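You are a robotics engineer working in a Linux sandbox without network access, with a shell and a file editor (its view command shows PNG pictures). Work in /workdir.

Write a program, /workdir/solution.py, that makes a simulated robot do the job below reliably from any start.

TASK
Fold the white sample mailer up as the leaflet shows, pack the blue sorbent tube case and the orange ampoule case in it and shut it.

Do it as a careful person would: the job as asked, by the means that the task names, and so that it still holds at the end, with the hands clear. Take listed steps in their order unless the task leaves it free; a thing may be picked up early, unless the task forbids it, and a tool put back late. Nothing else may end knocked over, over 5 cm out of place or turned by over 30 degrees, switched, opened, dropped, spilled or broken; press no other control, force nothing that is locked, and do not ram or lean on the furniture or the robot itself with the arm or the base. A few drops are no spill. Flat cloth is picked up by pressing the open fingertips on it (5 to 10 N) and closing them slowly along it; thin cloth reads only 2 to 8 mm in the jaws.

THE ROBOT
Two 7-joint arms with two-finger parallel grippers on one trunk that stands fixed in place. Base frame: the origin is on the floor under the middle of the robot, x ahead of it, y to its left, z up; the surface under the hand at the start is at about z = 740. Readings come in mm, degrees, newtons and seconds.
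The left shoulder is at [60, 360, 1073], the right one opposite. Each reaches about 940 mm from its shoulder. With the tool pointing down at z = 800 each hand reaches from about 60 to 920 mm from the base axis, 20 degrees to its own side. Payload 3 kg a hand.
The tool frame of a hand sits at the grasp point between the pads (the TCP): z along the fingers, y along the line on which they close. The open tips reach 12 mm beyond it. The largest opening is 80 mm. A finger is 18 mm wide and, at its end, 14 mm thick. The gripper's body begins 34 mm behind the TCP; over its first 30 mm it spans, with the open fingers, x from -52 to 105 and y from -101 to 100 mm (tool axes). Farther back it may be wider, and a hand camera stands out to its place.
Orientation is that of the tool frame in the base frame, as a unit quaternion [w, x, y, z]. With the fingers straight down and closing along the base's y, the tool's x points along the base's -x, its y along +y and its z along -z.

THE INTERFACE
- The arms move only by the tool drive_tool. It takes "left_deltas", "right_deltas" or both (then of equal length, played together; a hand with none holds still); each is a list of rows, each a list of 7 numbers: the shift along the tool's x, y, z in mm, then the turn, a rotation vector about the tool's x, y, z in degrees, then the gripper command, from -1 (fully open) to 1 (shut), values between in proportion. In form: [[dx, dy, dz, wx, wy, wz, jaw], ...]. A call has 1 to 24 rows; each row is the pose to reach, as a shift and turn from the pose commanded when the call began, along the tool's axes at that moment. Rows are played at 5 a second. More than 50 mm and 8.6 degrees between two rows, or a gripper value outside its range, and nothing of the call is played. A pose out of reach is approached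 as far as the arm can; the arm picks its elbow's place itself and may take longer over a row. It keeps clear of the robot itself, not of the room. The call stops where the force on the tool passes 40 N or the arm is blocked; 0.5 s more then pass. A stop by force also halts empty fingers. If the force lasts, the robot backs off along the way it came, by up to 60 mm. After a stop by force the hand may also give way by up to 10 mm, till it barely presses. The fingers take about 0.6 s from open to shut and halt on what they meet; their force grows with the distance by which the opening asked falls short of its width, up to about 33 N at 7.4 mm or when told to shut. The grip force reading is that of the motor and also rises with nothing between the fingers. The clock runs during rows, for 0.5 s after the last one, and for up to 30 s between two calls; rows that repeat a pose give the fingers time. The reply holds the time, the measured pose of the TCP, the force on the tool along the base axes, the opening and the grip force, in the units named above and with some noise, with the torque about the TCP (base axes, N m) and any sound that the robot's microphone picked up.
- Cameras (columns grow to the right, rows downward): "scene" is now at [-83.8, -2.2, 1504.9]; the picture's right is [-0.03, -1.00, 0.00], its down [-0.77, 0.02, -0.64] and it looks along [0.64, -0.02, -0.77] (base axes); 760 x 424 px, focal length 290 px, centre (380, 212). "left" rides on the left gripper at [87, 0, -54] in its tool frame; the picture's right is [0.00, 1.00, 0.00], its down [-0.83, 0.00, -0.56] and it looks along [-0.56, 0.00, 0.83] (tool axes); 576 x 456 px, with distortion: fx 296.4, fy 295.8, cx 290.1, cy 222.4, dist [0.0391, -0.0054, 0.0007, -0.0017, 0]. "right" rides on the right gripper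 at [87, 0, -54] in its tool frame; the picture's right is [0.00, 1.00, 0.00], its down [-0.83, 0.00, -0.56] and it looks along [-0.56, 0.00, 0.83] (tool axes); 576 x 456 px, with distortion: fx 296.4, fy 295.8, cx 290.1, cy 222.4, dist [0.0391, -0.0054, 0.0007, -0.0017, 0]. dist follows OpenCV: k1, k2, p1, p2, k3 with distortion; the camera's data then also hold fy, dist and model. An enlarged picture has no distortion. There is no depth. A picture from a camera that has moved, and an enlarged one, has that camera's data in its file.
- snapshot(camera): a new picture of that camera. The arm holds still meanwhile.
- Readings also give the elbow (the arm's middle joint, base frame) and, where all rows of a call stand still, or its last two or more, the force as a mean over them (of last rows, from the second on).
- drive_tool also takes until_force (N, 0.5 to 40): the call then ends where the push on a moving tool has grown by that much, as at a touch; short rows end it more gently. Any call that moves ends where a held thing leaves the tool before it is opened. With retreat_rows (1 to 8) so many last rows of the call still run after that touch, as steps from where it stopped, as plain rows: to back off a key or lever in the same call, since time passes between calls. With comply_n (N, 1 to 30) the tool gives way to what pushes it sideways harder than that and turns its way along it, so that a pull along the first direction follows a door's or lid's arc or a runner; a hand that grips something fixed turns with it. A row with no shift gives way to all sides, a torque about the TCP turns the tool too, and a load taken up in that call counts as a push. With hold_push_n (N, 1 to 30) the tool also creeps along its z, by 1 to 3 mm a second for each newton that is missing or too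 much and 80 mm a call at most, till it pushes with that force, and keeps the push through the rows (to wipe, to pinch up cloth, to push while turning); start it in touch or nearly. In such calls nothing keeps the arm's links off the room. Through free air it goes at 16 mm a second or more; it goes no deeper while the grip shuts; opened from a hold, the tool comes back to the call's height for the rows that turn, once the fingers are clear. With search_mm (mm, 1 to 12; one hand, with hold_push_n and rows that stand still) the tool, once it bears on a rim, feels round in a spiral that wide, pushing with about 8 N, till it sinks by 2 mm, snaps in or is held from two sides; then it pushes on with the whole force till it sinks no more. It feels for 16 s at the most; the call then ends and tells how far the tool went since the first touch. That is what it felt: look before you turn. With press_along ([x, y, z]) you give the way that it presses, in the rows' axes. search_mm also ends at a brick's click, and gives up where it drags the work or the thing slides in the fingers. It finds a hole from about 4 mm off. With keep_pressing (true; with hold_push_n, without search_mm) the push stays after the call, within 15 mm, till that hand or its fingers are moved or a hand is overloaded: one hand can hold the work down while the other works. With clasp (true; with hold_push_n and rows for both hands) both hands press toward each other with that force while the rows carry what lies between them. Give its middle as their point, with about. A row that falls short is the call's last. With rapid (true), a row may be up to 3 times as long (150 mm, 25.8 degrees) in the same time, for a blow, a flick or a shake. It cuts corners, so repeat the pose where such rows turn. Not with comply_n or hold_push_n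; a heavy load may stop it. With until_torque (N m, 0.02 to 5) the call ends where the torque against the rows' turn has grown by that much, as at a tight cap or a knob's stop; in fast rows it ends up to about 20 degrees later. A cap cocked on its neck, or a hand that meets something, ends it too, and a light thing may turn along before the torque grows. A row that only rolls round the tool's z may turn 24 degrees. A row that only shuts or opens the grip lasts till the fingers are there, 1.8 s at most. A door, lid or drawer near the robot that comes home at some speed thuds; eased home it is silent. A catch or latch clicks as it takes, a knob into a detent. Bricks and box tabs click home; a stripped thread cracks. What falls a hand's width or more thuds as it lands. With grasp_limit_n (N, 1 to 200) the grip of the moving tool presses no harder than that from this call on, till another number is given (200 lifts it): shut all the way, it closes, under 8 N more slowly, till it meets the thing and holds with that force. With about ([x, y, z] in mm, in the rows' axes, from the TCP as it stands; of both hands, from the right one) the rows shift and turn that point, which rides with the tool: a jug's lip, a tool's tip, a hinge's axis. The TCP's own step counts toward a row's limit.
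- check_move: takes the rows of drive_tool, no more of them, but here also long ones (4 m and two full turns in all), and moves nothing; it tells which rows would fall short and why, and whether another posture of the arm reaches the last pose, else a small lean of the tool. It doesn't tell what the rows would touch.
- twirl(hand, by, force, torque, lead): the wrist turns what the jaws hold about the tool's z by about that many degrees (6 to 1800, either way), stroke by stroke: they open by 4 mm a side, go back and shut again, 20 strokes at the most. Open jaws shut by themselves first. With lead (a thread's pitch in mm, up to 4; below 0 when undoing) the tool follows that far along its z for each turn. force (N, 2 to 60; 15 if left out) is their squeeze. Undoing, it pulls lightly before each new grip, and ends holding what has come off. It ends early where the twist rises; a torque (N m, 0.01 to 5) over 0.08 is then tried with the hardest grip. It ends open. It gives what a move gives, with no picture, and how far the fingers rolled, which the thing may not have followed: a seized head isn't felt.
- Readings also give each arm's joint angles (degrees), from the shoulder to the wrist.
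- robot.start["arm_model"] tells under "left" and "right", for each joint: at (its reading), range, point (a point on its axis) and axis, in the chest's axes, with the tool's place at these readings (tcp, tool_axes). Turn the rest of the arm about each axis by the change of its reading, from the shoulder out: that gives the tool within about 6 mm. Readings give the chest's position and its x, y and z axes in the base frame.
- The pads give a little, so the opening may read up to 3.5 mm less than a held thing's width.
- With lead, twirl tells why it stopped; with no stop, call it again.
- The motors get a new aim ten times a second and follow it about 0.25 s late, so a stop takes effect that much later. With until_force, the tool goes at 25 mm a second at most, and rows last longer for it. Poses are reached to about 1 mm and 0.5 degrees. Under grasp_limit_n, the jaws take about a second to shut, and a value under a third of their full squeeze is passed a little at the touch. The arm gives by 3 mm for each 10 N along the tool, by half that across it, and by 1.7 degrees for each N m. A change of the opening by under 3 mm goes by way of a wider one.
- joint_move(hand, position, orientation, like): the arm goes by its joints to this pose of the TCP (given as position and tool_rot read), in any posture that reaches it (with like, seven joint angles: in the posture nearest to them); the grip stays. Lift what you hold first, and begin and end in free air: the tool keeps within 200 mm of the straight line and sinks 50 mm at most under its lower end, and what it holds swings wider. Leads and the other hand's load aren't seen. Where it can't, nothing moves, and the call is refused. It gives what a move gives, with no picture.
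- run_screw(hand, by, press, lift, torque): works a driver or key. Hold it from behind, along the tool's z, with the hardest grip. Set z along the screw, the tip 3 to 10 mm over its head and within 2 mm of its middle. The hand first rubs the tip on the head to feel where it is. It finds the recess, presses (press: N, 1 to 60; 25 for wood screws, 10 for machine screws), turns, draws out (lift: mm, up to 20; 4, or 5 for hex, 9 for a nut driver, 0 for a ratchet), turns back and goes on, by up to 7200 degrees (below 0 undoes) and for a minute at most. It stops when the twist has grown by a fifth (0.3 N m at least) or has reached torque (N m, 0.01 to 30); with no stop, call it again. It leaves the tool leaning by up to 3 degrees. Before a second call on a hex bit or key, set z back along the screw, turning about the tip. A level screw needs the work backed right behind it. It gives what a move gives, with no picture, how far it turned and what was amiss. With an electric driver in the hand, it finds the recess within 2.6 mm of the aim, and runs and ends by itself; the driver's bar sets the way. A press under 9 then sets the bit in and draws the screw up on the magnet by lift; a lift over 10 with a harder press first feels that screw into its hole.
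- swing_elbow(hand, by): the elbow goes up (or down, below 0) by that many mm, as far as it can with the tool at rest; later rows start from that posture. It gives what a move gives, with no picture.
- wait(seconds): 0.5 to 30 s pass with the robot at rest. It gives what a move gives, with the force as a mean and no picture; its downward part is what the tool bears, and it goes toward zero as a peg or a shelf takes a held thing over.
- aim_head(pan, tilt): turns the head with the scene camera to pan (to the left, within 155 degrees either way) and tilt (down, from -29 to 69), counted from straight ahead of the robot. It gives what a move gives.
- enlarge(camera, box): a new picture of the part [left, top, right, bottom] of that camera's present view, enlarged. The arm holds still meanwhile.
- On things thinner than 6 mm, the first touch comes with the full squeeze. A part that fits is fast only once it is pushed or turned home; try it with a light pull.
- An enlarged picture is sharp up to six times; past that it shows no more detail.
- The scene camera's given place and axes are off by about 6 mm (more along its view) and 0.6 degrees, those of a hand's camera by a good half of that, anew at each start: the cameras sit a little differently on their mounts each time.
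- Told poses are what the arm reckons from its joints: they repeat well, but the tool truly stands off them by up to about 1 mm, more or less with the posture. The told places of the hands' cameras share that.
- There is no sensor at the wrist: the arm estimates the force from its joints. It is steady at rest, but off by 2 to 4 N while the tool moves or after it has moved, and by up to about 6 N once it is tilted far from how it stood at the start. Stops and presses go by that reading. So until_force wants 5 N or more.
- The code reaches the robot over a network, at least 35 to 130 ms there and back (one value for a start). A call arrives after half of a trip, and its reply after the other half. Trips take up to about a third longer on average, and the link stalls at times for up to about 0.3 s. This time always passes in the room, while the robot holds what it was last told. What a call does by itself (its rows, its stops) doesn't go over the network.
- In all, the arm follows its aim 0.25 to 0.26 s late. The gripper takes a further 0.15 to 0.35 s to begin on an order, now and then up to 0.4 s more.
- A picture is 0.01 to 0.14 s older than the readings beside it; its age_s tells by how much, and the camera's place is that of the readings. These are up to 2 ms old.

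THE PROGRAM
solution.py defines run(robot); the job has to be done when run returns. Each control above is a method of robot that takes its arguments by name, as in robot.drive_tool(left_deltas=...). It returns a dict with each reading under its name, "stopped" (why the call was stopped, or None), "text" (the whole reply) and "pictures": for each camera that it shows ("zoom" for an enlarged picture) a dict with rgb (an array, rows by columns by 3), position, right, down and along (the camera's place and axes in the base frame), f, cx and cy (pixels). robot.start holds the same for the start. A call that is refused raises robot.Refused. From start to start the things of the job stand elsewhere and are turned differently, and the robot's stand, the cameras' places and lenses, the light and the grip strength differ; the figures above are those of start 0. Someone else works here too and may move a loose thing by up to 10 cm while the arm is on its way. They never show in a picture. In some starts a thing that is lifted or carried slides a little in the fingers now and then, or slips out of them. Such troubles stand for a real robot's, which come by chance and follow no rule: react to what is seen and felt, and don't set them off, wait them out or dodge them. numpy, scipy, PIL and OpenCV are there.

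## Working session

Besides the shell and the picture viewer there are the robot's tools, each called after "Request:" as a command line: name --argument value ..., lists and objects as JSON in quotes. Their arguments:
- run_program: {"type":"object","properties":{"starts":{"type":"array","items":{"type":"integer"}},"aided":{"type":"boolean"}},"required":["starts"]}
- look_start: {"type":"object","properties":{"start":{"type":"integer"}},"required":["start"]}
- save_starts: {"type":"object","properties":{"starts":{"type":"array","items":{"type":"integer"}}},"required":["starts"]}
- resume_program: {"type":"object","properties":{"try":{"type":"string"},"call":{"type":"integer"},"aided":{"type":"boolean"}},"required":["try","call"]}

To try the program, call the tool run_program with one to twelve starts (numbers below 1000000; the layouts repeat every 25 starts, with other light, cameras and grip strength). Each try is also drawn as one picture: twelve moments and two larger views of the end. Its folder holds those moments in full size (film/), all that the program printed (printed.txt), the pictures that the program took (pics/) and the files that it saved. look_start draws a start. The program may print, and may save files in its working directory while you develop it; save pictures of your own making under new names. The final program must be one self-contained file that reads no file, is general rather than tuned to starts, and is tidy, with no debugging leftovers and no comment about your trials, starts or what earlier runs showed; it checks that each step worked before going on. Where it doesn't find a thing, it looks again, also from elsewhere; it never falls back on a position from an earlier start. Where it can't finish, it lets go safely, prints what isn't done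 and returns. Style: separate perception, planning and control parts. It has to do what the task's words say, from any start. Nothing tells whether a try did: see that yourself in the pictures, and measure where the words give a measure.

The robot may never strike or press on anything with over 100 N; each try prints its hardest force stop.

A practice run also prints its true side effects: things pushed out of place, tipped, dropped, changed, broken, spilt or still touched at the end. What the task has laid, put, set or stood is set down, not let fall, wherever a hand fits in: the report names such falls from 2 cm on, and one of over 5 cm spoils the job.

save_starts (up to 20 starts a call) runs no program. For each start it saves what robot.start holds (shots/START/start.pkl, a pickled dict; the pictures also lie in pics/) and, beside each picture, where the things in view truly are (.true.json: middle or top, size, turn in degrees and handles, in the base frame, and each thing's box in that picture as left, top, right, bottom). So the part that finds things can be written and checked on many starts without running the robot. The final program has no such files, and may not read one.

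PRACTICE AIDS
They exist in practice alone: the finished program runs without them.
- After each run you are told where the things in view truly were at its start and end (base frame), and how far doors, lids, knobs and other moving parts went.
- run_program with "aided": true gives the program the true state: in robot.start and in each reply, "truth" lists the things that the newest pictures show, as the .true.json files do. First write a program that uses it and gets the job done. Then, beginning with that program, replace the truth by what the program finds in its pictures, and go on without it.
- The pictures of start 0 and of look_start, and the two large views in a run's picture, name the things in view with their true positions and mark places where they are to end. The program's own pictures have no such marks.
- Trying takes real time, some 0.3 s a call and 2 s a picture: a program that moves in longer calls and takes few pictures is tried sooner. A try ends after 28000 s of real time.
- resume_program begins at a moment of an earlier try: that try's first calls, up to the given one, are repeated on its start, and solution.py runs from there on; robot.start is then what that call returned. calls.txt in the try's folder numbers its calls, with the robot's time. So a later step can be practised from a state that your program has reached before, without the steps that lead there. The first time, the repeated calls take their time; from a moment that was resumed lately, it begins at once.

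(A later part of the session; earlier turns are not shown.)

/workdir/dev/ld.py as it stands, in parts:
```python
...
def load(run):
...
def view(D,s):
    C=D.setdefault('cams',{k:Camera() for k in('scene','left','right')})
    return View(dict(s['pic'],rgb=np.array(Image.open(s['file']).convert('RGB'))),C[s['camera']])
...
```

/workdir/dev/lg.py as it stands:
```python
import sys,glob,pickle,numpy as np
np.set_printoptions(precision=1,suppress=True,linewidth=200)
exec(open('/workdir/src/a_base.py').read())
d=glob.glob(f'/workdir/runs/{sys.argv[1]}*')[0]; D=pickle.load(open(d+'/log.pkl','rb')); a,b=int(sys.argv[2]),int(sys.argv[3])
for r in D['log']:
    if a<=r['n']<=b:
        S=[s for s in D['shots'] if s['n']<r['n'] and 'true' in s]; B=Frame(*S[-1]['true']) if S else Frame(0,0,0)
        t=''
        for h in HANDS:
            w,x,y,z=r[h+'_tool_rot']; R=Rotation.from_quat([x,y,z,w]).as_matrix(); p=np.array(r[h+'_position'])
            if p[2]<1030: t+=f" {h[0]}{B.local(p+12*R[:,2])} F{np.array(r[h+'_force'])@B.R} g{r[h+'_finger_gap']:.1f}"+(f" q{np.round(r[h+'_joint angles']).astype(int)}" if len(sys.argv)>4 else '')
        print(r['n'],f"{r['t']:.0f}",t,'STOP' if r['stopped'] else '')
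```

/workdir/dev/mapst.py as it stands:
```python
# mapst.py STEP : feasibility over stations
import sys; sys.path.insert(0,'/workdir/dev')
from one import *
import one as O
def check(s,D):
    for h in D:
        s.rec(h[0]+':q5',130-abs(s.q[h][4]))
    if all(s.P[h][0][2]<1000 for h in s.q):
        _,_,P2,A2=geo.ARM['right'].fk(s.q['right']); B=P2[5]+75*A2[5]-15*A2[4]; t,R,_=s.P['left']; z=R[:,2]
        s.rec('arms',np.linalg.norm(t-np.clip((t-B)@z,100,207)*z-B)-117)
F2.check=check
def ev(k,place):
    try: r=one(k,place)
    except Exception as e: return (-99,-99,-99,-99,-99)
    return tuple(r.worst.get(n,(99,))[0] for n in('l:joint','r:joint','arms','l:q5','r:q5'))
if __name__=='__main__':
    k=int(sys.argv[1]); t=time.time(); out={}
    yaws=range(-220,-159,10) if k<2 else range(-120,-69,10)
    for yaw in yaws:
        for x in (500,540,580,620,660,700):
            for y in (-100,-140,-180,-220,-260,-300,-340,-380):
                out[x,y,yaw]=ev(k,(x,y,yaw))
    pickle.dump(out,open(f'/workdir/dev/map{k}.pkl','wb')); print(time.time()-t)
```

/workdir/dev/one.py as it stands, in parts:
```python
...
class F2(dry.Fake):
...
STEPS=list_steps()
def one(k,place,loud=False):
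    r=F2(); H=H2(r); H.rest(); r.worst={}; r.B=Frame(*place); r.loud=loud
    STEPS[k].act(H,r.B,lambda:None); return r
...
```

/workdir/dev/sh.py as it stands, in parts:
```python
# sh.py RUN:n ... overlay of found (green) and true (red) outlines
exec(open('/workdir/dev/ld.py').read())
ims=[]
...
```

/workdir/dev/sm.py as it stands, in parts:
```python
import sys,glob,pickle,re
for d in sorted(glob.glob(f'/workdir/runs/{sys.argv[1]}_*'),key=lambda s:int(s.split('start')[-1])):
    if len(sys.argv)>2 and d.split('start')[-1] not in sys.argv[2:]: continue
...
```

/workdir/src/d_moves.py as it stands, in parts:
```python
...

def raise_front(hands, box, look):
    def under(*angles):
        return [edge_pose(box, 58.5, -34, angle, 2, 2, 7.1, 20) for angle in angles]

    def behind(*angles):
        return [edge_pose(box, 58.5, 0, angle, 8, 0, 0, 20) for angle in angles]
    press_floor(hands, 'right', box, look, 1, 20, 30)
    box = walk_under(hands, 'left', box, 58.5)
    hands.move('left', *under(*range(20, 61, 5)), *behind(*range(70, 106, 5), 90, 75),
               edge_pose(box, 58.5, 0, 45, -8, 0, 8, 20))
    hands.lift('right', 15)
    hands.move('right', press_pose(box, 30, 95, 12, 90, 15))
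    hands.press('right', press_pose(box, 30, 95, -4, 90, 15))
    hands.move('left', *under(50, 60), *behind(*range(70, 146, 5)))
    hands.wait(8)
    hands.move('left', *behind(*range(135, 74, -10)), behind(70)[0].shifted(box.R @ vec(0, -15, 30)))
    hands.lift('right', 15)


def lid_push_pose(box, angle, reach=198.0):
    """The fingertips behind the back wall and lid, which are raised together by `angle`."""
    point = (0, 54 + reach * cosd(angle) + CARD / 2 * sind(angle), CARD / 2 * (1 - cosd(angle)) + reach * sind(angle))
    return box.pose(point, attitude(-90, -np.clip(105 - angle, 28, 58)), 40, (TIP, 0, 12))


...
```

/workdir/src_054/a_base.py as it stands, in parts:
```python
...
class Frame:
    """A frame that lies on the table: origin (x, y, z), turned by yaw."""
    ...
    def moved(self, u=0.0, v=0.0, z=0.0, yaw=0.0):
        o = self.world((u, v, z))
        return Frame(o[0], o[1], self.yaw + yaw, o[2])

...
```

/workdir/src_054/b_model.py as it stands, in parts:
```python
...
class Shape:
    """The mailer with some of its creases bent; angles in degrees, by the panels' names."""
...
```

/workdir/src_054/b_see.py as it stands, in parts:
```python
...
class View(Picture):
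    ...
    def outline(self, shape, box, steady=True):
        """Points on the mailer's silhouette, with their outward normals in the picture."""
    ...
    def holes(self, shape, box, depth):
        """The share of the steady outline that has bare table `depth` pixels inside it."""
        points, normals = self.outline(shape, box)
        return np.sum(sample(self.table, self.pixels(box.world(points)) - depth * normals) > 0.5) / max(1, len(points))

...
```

```bash
cd /workdir && cat > dev/t0.py <<'E'
import sys; sys.path.insert(0,'/workdir/dev')
from mapst import *
import pl,inspect
src=open('/workdir/src/d_moves.py').read(); a=src.index('def raise_front'); b=src.index('def lid_push_pose')
for u,lean,v2 in((0,20,95),(30,20,95),(45,20,95),(45,23,95)):
  for place in ((586,-306,-178),(620,-180,-190)):
    G=pl.__dict__; exec(src[a:b].replace('1, 20, 30',f'1, {lean}, {u}').replace('box, 30, 95',f'box, {u}, {v2}'),G); STEPS[0].act=G['raise_front']
    per={}; rec=F2.rec
    def r2(s,k,v,info=''):
        if k=='arms': per[s.calls]=min(per.get(s.calls,999),round(v))
        rec(s,k,v,info)
    F2.rec=r2; r=one(0,place); F2.rec=rec; print(u,lean,place,per)
E
python3 dev/t0.py; python3 dev/lg.py 054_start61 104 128 q | cut -c1-170
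```

```text
0 20 (586, -306, -178) {6: -14, 7: -10, 8: -18, 9: -17, 10: -12, 11: -12, 12: -9, 13: -24, 14: 34, 15: 67, 16: 91, 17: 15, 18: 18, 19: 69}
0 20 (620, -180, -190) {6: 14, 7: 16, 8: 8, 9: 10, 10: 19, 11: 19, 12: 21, 13: 3, 14: 56, 15: 89, 16: 112, 17: 38, 18: 41, 19: 91}
30 20 (586, -306, -178) {6: -8, 7: -4, 8: -11, 9: -10, 10: -2, 11: -1, 12: 0, 13: -17, 14: 38, 15: 71, 16: 95, 17: 21, 18: 24, 19: 73}
30 20 (620, -180, -190) {6: 23, 7: 25, 8: 18, 9: 20, 10: 32, 11: 32, 12: 33, 13: 14, 14: 64, 15: 95, 16: 116, 17: 46, 18: 49, 19: 96}
45 20 (586, -306, -178) {6: -3, 7: 0, 8: -6, 9: -5, 10: 5, 11: 5, 12: 6, 13: -12, 14: 42, 15: 74, 16: 97, 17: 25, 18: 28, 19: 76}
45 20 (620, -180, -190) {6: 29, 7: 31, 8: 24, 9: 27, 10: 39, 11: 39, 12: 40, 13: 20, 14: 68, 15: 99, 16: 119, 17: 51, 18: 54, 19: 100}
45 23 (586, -306, -178) {6: 5, 7: 9, 8: 2, 9: 3, 10: 10, 11: 11, 12: 13, 13: -4, 14: 51, 15: 79, 16: 97, 17: 25, 18: 28, 19: 76}
45 23 (620, -180, -190) {6: 28, 7: 31, 8: 24, 9: 26, 10: 37, 11: 37, 12: 38, 13: 19, 14: 70, 15: 100, 16: 119, 17: 51, 18: 54, 19: 100}
105 179  r[ 0.5  0.9 14.9] F[ 0.6 -1.1  0.4] g79.9 q[ -16   32   18  128   26   24 -116] 
106 182  r[0.2 1.2 6.8] F[ 8.7 -4.3 25.6] g79.9 q[ -16   34   18  127   25   23 -116] 
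108 187  l[   0.6 -131.7   12.6] F[ 1.3 -0.2 -2.8] g39.9 q[ 34  62  18  70 -20  51 -30] r[0.  1.3 6.8] F[ 8.7 -4.1 27.2] g79.9 q[ -16   34   18  127   25   23 -116] 
109 188  l[   0.5 -132.3    0.4] F[ 1.4 -0.8 -1.8] g39.9 q[ 34  63  17  69 -20  50 -30] r[0.  1.3 6.8] F[ 7.6 -3.9 25.9] g79.9 q[ -16   34   18  127   25   23 -116] 
110 190  l[   0.4 -122.9    0.4] F[ 2.1 -5.7  0.3] g40.3 q[ 35  65  17  66 -20  52 -30] r[-0.1  1.4  6.8] F[ 7.5 -3.8 25.8] g79.9 q[ -16   34   18  127   25   23 -116] 
111 191  l[   0.8 -122.7    3.8] F[ 2.7 -3.3 -3.5] g39.9 q[ 33  68  20  60 -17  59 -34] r[-0.2  1.5  6.8] F[ 7.5 -3.5 25.6] g79.9 q[ -16   34   18  127   25   23 -116] 
112 192  l[  -0.1 -121.2    3.8] F[ 3.9 -5.2 -1.7] g39.9 q[ 34  69  20  58 -18  60 -37] r[-0.2  1.5  6.8] F[ 7.2 -3.6 25.8] g79.9 q[ -16   34   18  127   25   23 -116] 
113 193  l[  -0.6 -122.4    4. ] F[ 1.4 -3.2 -1.6] g39.9 q[ 33  69  21  58 -18  60 -39] r[-0.3  1.5  6.8] F[ 7.4 -3.  26.1] g79.9 q[ -16   34   18  127   25   23 -116] 
114 196  l[  -0.6 -117.2    5.8] F[  0.7 -10.   -5.5] g40.3 q[ 23  62  27  82 -16  28 -41] r[-0.9  2.1  6.9] F[ 5.4 -2.3 24.8] g79.9 q[ -16   34   18  127   25   23 -116]
115 200  l[  0.4 -56.9  48.5] F[ 1.  -6.3 -1.1] g39.9 q[ 29  64  27  69 -16  36 -38] r[-1.2  2.4  6.9] F[ 5.7 -1.1 23.8] g79.9 q[ -16   34   18  127   25   23 -116] 
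116 201  l[   0.8 -107.2   37.6] F[ 1.8  0.8 -3.8] g39.9 q[ 23  59  28  83 -16  29 -40] r[-1.2  2.4  6.9] F[ 5.9 -0.5 23.7] g79.9 q[ -16   34   18  127   25   23 -116] 
117 202  l[   0.7 -107.4   36.5] F[ 1.8 -0.3 -3.5] g39.9 q[ 23  59  27  83 -16  30 -40] r[ 0.8  1.5 11.3] F[-0.9 -1.8  0.7] g79.9 q[ -17   33   19  128   25   24 -116] 
118 203  l[   0.5 -107.5   36.6] F[ 0.8 -0.1 -3.2] g39.9 q[ 23  59  27  83 -16  30 -40] r[-0.2 85.8 14.3] F[ 2.1 -1.6 -1.1] g79.9 q[ -19   32   13  127   19   26 -117] 
119 206  l[   1.  -107.7   36.9] F[ 0.1 -0.  -3. ] g39.9 q[ 23  59  27  83 -16  29 -40] r[ 0.  86.4  6. ] F[ 6.6 -3.3 18.1] g79.9 q[ -18   33   12  126   19   25 -117] 
120 210  l[ -1.3 -24.   31.2] F[  1.7 -11.6   3.4] g40.3 q[ 34  73  26  54 -15  42 -38] r[-1.2 88.6  6. ] F[ 4.9  1.1 16.9] g79.9 q[ -18   33   12  126   19   25 -117] 
121 218  l[ -1.  -22.9  30.2] F[ 0.1 -9.   2.4] g39.9 q[ 35  73  26  54 -15  42 -38] r[-1.3 88.6  6. ] F[ 5.5  1.5 16.9] g79.9 q[ -18   33   12  126   19   25 -117] 
122 220  l[  0.8 -96.2  74.9] F[ 0.9  0.5 -3.1] g39.9 q[ 24  56  28  82 -15  33 -39] r[-1.3 88.6  6. ] F[ 6.5  1.3 18. ] g79.9 q[ -18   33   12  126   19   25 -117] 
123 222  l[  0.6 -95.6  74.6] F[ 1.1  0.1 -2.4] g39.9 q[ 24  56  28  82 -14  33 -39] r[ 0.1 85.7 13.3] F[ 1.  -1.3  0.3] g79.9 q[ -19   32   13  127   19   26 -117] 
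124 227  r[-0.1 85.7 13.3] F[ 0.9 -0.4 -0.7] g79.9 q[ -19   32   13  127   19   26 -117] 
125 228  r[-0.1 85.8 13.3] F[ 1.  -0.8  0. ] g79.9 q[ -19   32   13  127   19   26 -117] 
126 228  r[ 0.  85.7 13.4] F[ 1.5 -0.8 -0.2] g79.9 q[ -19   32   13  127   19   26 -117] 
127 233  
128 235  
```

```bash
cd /workdir && tail -42 runs/054_start66/notes.txt | cut -c1-170; cat runs/054_start66/printed.txt; python3 dev/lg.py 054_start66 370 440 | cut -c1-150; cat dev/ld.py
```

```text
[311] change 1.00
[311] t=671 right wing ok  F5 B=88 rw=99 rt=87
[312] mailer moved [-0.1 -0.2  0. ] err [-1.1  0.2 -0.1] agree [0.45, 0.0]
[315] glance moved [0. 0. 0.] err [-1.   0.2 -0.1] agree [0, 0]
[319] glance moved [0. 0. 0.] err [-1.  -0.8 -0.1] agree [0, 0]
[334] mailer moved [-1.5  0.1  0.1] err [-1.4  0.3 -0. ] agree [0.39, 0.0]
[335] change 1.00
[335] t=732 tuck flap ok  F7 L=-63 T=64 rt=87 ri=92 lt=88
[336] mailer moved [-0.  -0.2  0.1] err [-1.4  0.1  0.1] agree [0.41, 0.0]
[339] case blue [686.5  89.8  96.8] err [ 1.1 -1.7] -0.2
[340] case orange [603.4  79.9  96.7] err [ 1.  -0.8] -0.3
[340] shift left [ 602. -259.  270.] [ 580. -140.  270.]
[342] glance moved [0. 0. 0.] err [-1.3  0.1  0.1] agree [0, 0]
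[350] mailer moved [-0.6  0.6  0.3] err [-0.6 -0.4  0.3] agree [0.52, 0.01]
[353] case blue [686.5  89.8  96.6] err [ 1.  -1.6] -0.4
[354] case orange [603.3  79.9  96.7] err [ 1.  -0.8] -0.3
[356] below blue [660.8  96.3  94.3] err [1.  2.7] -0.7
[358] below blue [660.1  95.8  94.9] err [1.4 2. ] -0.1
[360] > stopped in row 2 (left hand): the force on the tool changed by as much as was asked; the commanded pose now li
[363] t=773 blue case no  F3 lt=87 li=92
[364] mailer moved [ 0.   0.3 -0.1] err [-0.5 -0.2  0.2] agree [0.5, 0.01]
[367] case blue [657.1  96.4  95.2] err [ 0.5 -0.9] 0.2
[368] case orange [602.6  79.8  96.7] err [ 1.  -1.5] -0.3
[375] mailer moved [ 0. -0.  0.] err [-0.5 -0.2  0.2] agree [0.53, 0.01]
[378] case blue [684.3  98.2  95. ] err [ 0.7 -1.8] 0.0
[379] case orange [602.7  79.8  96.7] err [ 1.  -1.4] -0.3
[381] below blue [687.2  98.2  94.7] err [1.  1.2] -0.3
[388] glance moved [0. 0. 0.] err [-0.6  0.   0.1] agree [0, 0]
[393] t=816 blue case ok  F9 rt=87 ri=92
[394] mailer moved [-0.5 -3.  -0.2] err [-0.3 -0.2 -0. ] agree [0.51, 0.0]
[397] case orange [602.6  79.9  96.7] err [ 0.9 -1.5] -0.3
[399] below orange [605.6  80.2  96.6] err [1.  1.5] -0.4
[405] > stopped in row 9 (left hand): the held thing left the tool; the commanded pose is now the measured one
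[408] t=840 orange case no  F2 lt=87 li=92
[409] mailer moved [ 0.   0.1 -0. ] err [-0.3 -0.1 -0. ] agree [0.52, 0.01]
[411] t=840 orange case ok  F0 rt=87 ri=92
[412] mailer moved [-0.1 -0.3 -0. ] err [-0.4 -0.4 -0. ] agree [0.52, 0.01]
[415] glance moved [0. 0. 0.] err [-0.1 -0.4 -0.1] agree [0, 0]
[418] glance moved [0. 0. 0.] err [-0.9 -0.4 -0.1] agree [0, 0]
[434] mailer moved [ 2.2 -1.3 -1.1] err [-0.8  0.1 -0.2] agree [0.41, 0.0]
[435] change 1.00
[436] t=912 lid ok  F15 L=94 T=85 rt=87 ri=92
blue case: the left arm was stopped (stopped in row 2 (left hand): the force on the tool changed by as much as was asked; the c)
orange case: the left arm was stopped (stopped in row 9 (left hand): the held thing left the tool; the commanded pose is now the )
[436] t=912 lid ok  F15 L=94 T=85 rt=87 ri=92
real 1537
370 780  l[-236.6   75.    25. ] F[0.1 0.9 1.5] g0.0 
371 782  l[-236.7   75.3   20.3] F[-1.2 -0.5  8.8] g0.0 
372 784  l[-238.2  102.7   20.1] F[-0.4 -2.3  7.7] g0.0 
373 785  l[-239.6  102.3   46.5] F[-0.6  1.2 -1.7] g0.0 
374 789  
380 794  l[-237.8  102.6   79.6] F[0.2 0.2 0.4] g79.9 
382 796  l[-237.7  104.    34.8] F[-0.3 -0.6  0.3] g65.9 
383 797  l[-238.2  103.7    9.2] F[1.2 0.4 0.4] g65.9 
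384 799  l[-238.5  103.7    9.1] F[1.4 0.6 0. ] g45.4 
385 800  l[-238.1  103.9   39.1] F[ 0.6 -0.5 -0.9] g45.4 
386 802  l[-200.3    2.5   47.7] F[ 0.   0.5 -0.8] g45.4 
387 804  l[-1.3  2.4 82.2] F[-1.  -0.2 -0.3] g45.4 
389 808  l[-0.8  3.1 22.7] F[-0.4  0.  -0.1] g45.4 
390 810  l[-0.8  3.1 22.7] F[0.  0.  0.4] g53.6 
391 811  l[-1.   3.2 93.5] F[-0.4 -0.8 -0.4] g53.6 
392 816  
398 821  l[-219.5   23.8   79.1] F[0.9 0.5 1. ] g79.6 
400 823  l[-219.8   25.6   34.5] F[-0.1 -1.4  0.8] g63.4 
401 824  l[-219.4   25.4    9. ] F[-0.5 -0.4  1.5] g63.4 
402 826  l[-219.5   25.4    9.1] F[-0.7 -0.2  1.5] g43.2 
403 828  l[-219.3   25.3   38.7] F[-0.1  0.7 -1.1] g43.2 
404 829  l[-200.5    2.6   53.6] F[ 0.1 -0.2 -0.4] g43.2 
405 832  l[-1.1  2.2 88.5] F[-0.3 -1.1  0.1] g0.0 STOP
406 834  l[-1.1  2.2 88.6] F[-0.1 -0.9  0.1] g29.9 
407 836  l[ -1.1  -0.8 118.3] F[ 0.1 -0.8  0. ] g29.9 
408 840  
414 847  l[-107.9   -0.5  100.6] F[-0.5 -0.5  0.7] g63.4 
416 849  l[-96.9  -0.1  71.7] F[-0.3  1.   0.4] g63.4 
417 851  l[-92.    0.1  61.7] F[-1.8 -2.6 14.5] g64.1 
419 856  l[-92.8   0.3  61.7] F[-0.9 -2.4 13.9] g64.1 r[140.1  19.  146. ] F[ 1.4 -1.5  0.1] g79.9 
420 861  l[-92.9   0.4  61.6] F[-1.6 -2.2 13.5] g63.7 r[125.3 133.  116.4] F[ 2.5 -3.8  2. ] g79.9 
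421 863  l[-92.9   0.4  61.6] F[-1.3 -2.3 13.5] g63.7 r[ 62.5 133.  116.3] F[ 2.7 -4.4  1.8] g79.9 
422 868  l[-92.9   0.4  60.9] F[-0.6 -0.1 11.3] g63.7 r[ 61.7  10.8 145.3] F[-0.  -0.1  1.1] g79.9 
423 871  l[-93.2   0.3  60.5] F[-1.3  0.1 11.2] g63.7 r[ 14.7 -37.2  96.6] F[-1.2 -0.2  2.6] g79.9 
424 874  l[-93.1   0.4  60.4] F[-1.5  0.  10.5] g63.4 r[ 15.2 -14.2  91.7] F[ 0.3 -3.7  3.8] g50.4 
425 877  l[-93.1   0.4  60.4] F[-1.4  0.  10.3] g63.4 r[ 15.2 -19.4  78.6] F[ 0.5 -0.7  4.2] g52.9 
426 879  l[-92.9   0.5  60.2] F[-1.5  0.6 10.2] g63.4 r[ 14.6 -36.7  66.5] F[ 0.6 -0.8  5.8] g79.9 
427 881  l[-92.9   0.5  60.2] F[-1.1  0.6  9.8] g63.4 r[ 15.2 -36.6  85.2] F[ 0.7  0.5 -0.4] g79.9 
428 883  l[-92.9   0.5  60.2] F[-1.2  0.5 10.4] g63.4 r[ 14.6 -71.7  58.9] F[ 1.5 -0.7  2.5] g79.9 
429 899  l[-92.9   0.4  60.1] F[-0.8  0.6 10.4] g63.4 r[ 14.6 -71.8  58.8] F[ 1.6 -0.8  1.7] g79.9 
430 900  l[-92.9   0.4  60.1] F[-0.6  0.6 10.1] g63.7 r[ 14.5 -72.3  88.1] F[ 0.5 -0.1 -0.8] g79.9 
431 902  l[-108.6    0.2  100.2] F[ 0.3 -0.7  0.5] g63.4 r[ 14.3 -72.1  88. ] F[ 0.1 -1.1 -0.6] g79.9 
432 907  r[ 14.6 -72.1  87.9] F[-0.  -0.9  0.4] g79.9 
433 912  
import sys,glob,pickle,json,os
from PIL import Image
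for f in 'a_base b_model b_see b_table b_eyes c_hands d_moves e_plan f_steps g_job'.split(): exec(open(f'/workdir/src/{f}.py').read())
np.set_printoptions(precision=1,suppress=True,linewidth=200)
def load(run):
    d=glob.glob(f'/workdir/runs/{run}')[0]; D=pickle.load(open(d+'/log.pkl','rb'))
    F=sorted(glob.glob(d+'/pics/*.png')); F=[f for f in F if not os.path.basename(f).startswith('000_')]
    Z_=[f for f in F if 'zoom' in f]; k=0
    for s in D['shots']:
        if s is D['shots'][0]: s['file']=[f for f in F if 'scene' in f][-1] if any('scene' in f for f in F) else None; continue
        s['file']=Z_[k] if k<len(Z_) else None; k+=1
    off=[s['offset'] for s in D['shots'] if 'offset' in s]; D['offset']=off[-1] if off else np.zeros(6); D['dir']=d; D['match']=(k,len(Z_))
    return D
def view(D,s):
    C=D.setdefault('cams',{k:Camera() for k in('scene','left','right')})
    return View(dict(s['pic'],rgb=np.array(Image.open(s['file']).convert('RGB'))),C[s['camera']])
def calib(D):
    S=D['shots']; v=view(D,S[1]); b0=search_mailer(v,Shape(),Frame(620,-200,0),260,180)
    V=[view(D,S[k]) for k in(5,2,3,4)]; P=[fit_mailer(v,Shape(),search_mailer(v,Shape(),b0,36,6)) for v in V]; ag=[v.agreement(Shape(),p)[0] for v,p in zip(V,P)]
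    box,D['cams']['scene'].offset,D['cams']['right'].offset=fit_cameras(V,P)
    return b0,box,ag
L_={}; exec(open('/workdir/src/x_lib.py').read().split('class Spy')[0],globals())
def calib(D):
    S=D['shots']; view(D,S[1]); k=[i for i,s in enumerate(S) if s['camera']=='right'][:3]; sc=S[k[-1]+1]
    T=truth_frame(sc['truth'],Frame(0,0,0)); V=[view(D,s) for s in [sc]+[S[i] for i in k]]
    box=fit_cameras(V,T.moved(5,5)); return T,box,[round(v.agreement(Shape(),box)[0],2) for v in V]
STEPS=list_steps()
def shape_for(s):
    keys=lambda a:{k for k,v in a.items()}
    for st in STEPS:
        for sh in (st.before,st.after):
            if keys(sh.angles)==keys(s['angles']) and abs(sh.angles.get('lid',0)-s['angles'].get('lid',0))<20: return sh
```

```bash
cd /workdir && cat dev/sh.py; sed -n '/^\[21[0-9]\]/,/^\[24[0-9]\]/p' runs/054_start56/notes.txt | cut -c1-140; cat > dev/gl.py <<'E'
exec(open('/workdir/dev/ld.py').read())
out=[]
for d in sorted(glob.glob(f'/workdir/runs/{sys.argv[1]}_*')):
    D=load(d.split('/')[-1]); view(D,D['shots'][1]); D['cams']['scene'].offset=D['offset']
    G={int(l[1:l.index(']')]) for l in open(d+'/notes.txt') if 'glance' in l}
    for s in D['shots']:
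        if s['n'] in G and 'angles' in s:
            v=view(D,s); sh=Shape(s['angles']); b=Frame(*s['guess'])
            out.append((round(v.holes(sh,b,8),3),d[-7:],s['n'],s['tag'],len(v.outline(sh,b)[0]),[round(v.holes(sh,b.moved(*m),8),2) for m in((10,0),(-10,0),(0,10),(0,-10))]))
for o in sorted(out)[::-1][:14]: print(o)
print(len(out))
E
python3 dev/gl.py 054; python3 dev/sh.py 054_start56:222
```

```text
# sh.py RUN:n ... overlay of found (green) and true (red) outlines
exec(open('/workdir/dev/ld.py').read())
ims=[]
for a in sys.argv[1:]:
    run,n=a.split(':'); D=load(run); view(D,D['shots'][1]); D['cams']['scene'].offset=D['offset']
    s=min(D['shots'],key=lambda s:abs(s['n']-int(n))); v=view(D,s); im=v.picture['rgb'].copy()
    S=[q for q in D['shots'] if q['n']<=s['n'] and 'angles' in q][-1]; sh=Shape(s.get('angles',S['angles']))
    T=truth_frame(s['truth'],Frame(*S['true'])) or Frame(*S['true'])
    for B,col in ((T,(255,0,0)),)+(((Frame(*s['found']),(0,255,0)),) if 'found' in s else ()):
        p,nn=v.outline(sh,B)
        for q in v.pixels(B.world(p)): cv2.circle(im,tuple(np.int32(q)),1,col,-1)
    for c in CASES: cv2.polylines(im,[np.int32(h) for h in v.patches(c)],True,(255,255,0),1)
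    print(a,s['n'],s['tag'],'agree at truth',np.round(v.agreement(sh,T),2).tolist(),{k:round(x) for k,x in s['known'].items() if abs(x-sh.angles.get(k,0))>3})
    P=np.zeros((424,760,3),np.uint8); P[:min(424,im.shape[0]),:im.shape[1]]=im[:424,:760]; cv2.putText(P,a,(5,20),0,0.6,(255,255,0),2); ims.append(P)
if len(ims)%2: ims.append(ims[0]*0)
Image.fromarray(np.vstack([np.hstack(ims[i:i+2]) for i in range(0,len(ims),2)])).save('/workdir/v.png')
[217] mailer moved [-0.1  0.7 -0.3] err [-0.4  1.1 -0.2] agree [0.82, 0.0]
[218] change 1.00
[218] t=475 right ears ok  F6 rfe=88 rbe=82
[219] mailer moved [-0.1 -0.1  0. ] err [-0.5  1.1 -0.2] agree [0.81, 0.0]
[222] glance moved [0. 0. 0.] err [-0.4  0.9 -0.3] agree [0, 0]
[225] t=489 right side wall no  F3 F=84 rbe=82 B=79 lbe=86
[226] mailer moved [ 0.1  0.1 -0. ] err [-0.4  1.2 -0.2] agree [0.82, 0.0]
[229] glance moved [0. 0. 0.] err [-0.3  1.  -0.3] agree [0, 0]
[233] glance moved [0. 0. 0.] err [-0.7  0.1  0.2] agree [0, 0]
[251] > heard: click, click
[263] mailer moved [-0.4  0.4 -0.5] err [-0.4  0.4 -0.3] agree [0.9, 0.0]
[264] change 1.00
[264] t=558 right side wall ok  F21 F=88 ro=90 rt=88 ri=91
[265] mailer moved [ 0.1 -0.  -0. ] err [-0.3  0.4 -0.4] agree [0.89, 0.0]
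[268] glance moved [0. 0. 0.] err [-0.3  0.4 -0.3] agree [0, 0]
[272] glance moved [0. 0. 0.] err [-0.8 -0.7  0.3] agree [0, 0]
[290] > heard: click, click
[302] mailer moved [ 0.2  1.  -0.1] err [-0.1  0.5 -0.3] agree [0.76, 0.0]
[303] change 1.00
[303] t=631 left side wall ok  F19 F=88 B=88
[304] mailer moved [-0.1  0.1 -0. ] err [-0.2  0.6 -0.3] agree [0.75, 0.01]
[307] glance moved [0. 0. 0.] err [-0.2  0.6 -0.3] agree [0, 0]
[311] glance moved [0. 0. 0.] err [-0.7 -0.8  0.1] agree [0, 0]
[328] mailer moved [ 0.8  1.  -0.1] err [0.1 0.4 0.1] agree [0.79, 0.01]
[329] change 1.00
[329] t=679 left wing ok  F8 B=88
[330] mailer moved [-0.  -0.1  0. ] err [0.1 0.3 0.1] agree [0.79, 0.01]
[333] glance moved [0. 0. 0.] err [-0.   0.5 -0. ] agree [0, 0]
[337] glance moved [0. 0. 0.] err [-1.   0.4 -0. ] agree [0, 0]
[351] mailer moved [0.8 0.6 0.1] err [-0.1  0.8 -0.2] agree [0.77, 0.01]
[352] change 1.00
[352] t=723 right wing ok  F5 rw=98
[353] mailer moved [ 0. -0. -0.] err [-0.1  0.8 -0.2] agree [0.77, 0.01]
[356] glance moved [0. 0. 0.] err [-0.2  0.9 -0.2] agree [0, 0]
[360] glance moved [0. 0. 0.] err [-1.2  0.6 -0.2] agree [0, 0]
[375] mailer moved [ 0.7 -0.6 -0.2] err [-0.4  1.  -0.1] agree [0.75, 0.01]
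[376] change 1.00
[376] t=782 tuck flap ok  F5 
[377] mailer moved [ 0.1 -0.  -0. ] err [-0.3  1.  -0.1] agree [0.77, 0.01]
[380] case blue [617.6 185.6 177.7] err [ 1.7 -2.3] -0.3
[381] case orange [613.8 102.  177.7] err [ 0.8 -1.9] -0.3
[384] below blue [618.7 187.2 177.9] err [ 2.7 -0.7] -0.1
[391] glance moved [0. 0. 0.] err [-0.4  1.  -0.1] agree [0, 0]
[398] t=816 blue case ok  F3 
[399] mailer moved [ 0.1 -0.7  0.1] err [-0.2  0.5  0.1] agree [0.77, 0.01]
[402] case orange [613.8 102.  177.7] err [ 0.8 -2. ] -0.3
[405] below orange [615.5 103.1 178. ] err [ 2.5 -0.9] 0.0
[412] glance moved [0. 0. 0.] err [-0.2  0.6 -0. ] agree [0, 0]
[419] t=850 orange case ok  F2 
[420] mailer moved [-0. -0.  0.] err [-0.2  0.5  0.1] agree [0.77, 0.01]
[423] glance moved [0. 0. 0.] err [-0.3  0.6  0. ] agree [0, 0]
[426] glance moved [0. 0. 0.] err [-0.3  0.6  0. ] agree [0, 0]
[442] mailer moved [ 2.2 -1.2 -1.3] err [-0.3  0.2 -0.5] agree [0.55, 0.0]
[443] change 1.00
[444] t=918 lid ok  F15 rt=88 B=87 L=95 T=84
(np.float64(0.06), 'start56', 222, 'right side wall', 218, [np.float64(0.12), np.float64(0.17), np.float64(0.02), np.float64(0.58)])
(np.float64(0.042), 'start56', 178, 'right ears', 214, [np.float64(0.11), np.float64(0.15), np.float64(0.03), np.float64(0.53)])
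(np.float64(0.037), 'start56', 229, 'right side wall', 218, [np.float64(0.1), np.float64(0.15), np.float64(0.03), np.float64(0.59)])
(np.float64(0.026), 'start62', 290, 'left wing', 193, [np.float64(0.2), np.float64(0.29), np.float64(0.01), np.float64(0.28)])
(np.float64(0.026), 'start56', 426, 'lid', 192, [np.float64(0.32), np.float64(0.16), np.float64(0.02), np.float64(0.47)])
(np.float64(0.018), 'start66', 88, 'left ears', 169, [np.float64(0.11), np.float64(0.0), np.float64(0.14), np.float64(0.47)])
(np.float64(0.016), 'start71', 323, 'right wing', 190, [np.float64(0.33), np.float64(0.04), np.float64(0.02), np.float64(0.21)])
(np.float64(0.016), 'start62', 350, 'tuck flap', 191, [np.float64(0.31), np.float64(0.23), np.float64(0.02), np.float64(0.15)])
(np.float64(0.016), 'start62', 327, 'right wing', 192, [np.float64(0.31), np.float64(0.23), np.float64(0.01), np.float64(0.27)])
(np.float64(0.011), 'start71', 410, 'lid', 189, [np.float64(0.32), np.float64(0.07), np.float64(0.01), np.float64(0.42)])
(np.float64(0.011), 'start64', 392, 'lid', 190, [np.float64(0.32), np.float64(0.27), np.float64(0.02), np.float64(0.06)])
(np.float64(0.011), 'start64', 329, 'tuck flap', 182, [np.float64(0.35), np.float64(0.07), np.float64(0.01), np.float64(0.08)])
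(np.float64(0.011), 'start59', 345, 'tuck flap', 190, [np.float64(0.32), np.float64(0.01), np.float64(0.0), np.float64(0.37)])
(np.float64(0.011), 'start56', 311, 'left wing', 187, [np.float64(0.0), np.float64(0.33), np.float64(0.04), np.float64(0.19)])
303
054_start56:222 222 right side wall agree at truth [0.56, 0.08] {'right back ear': 82}
```

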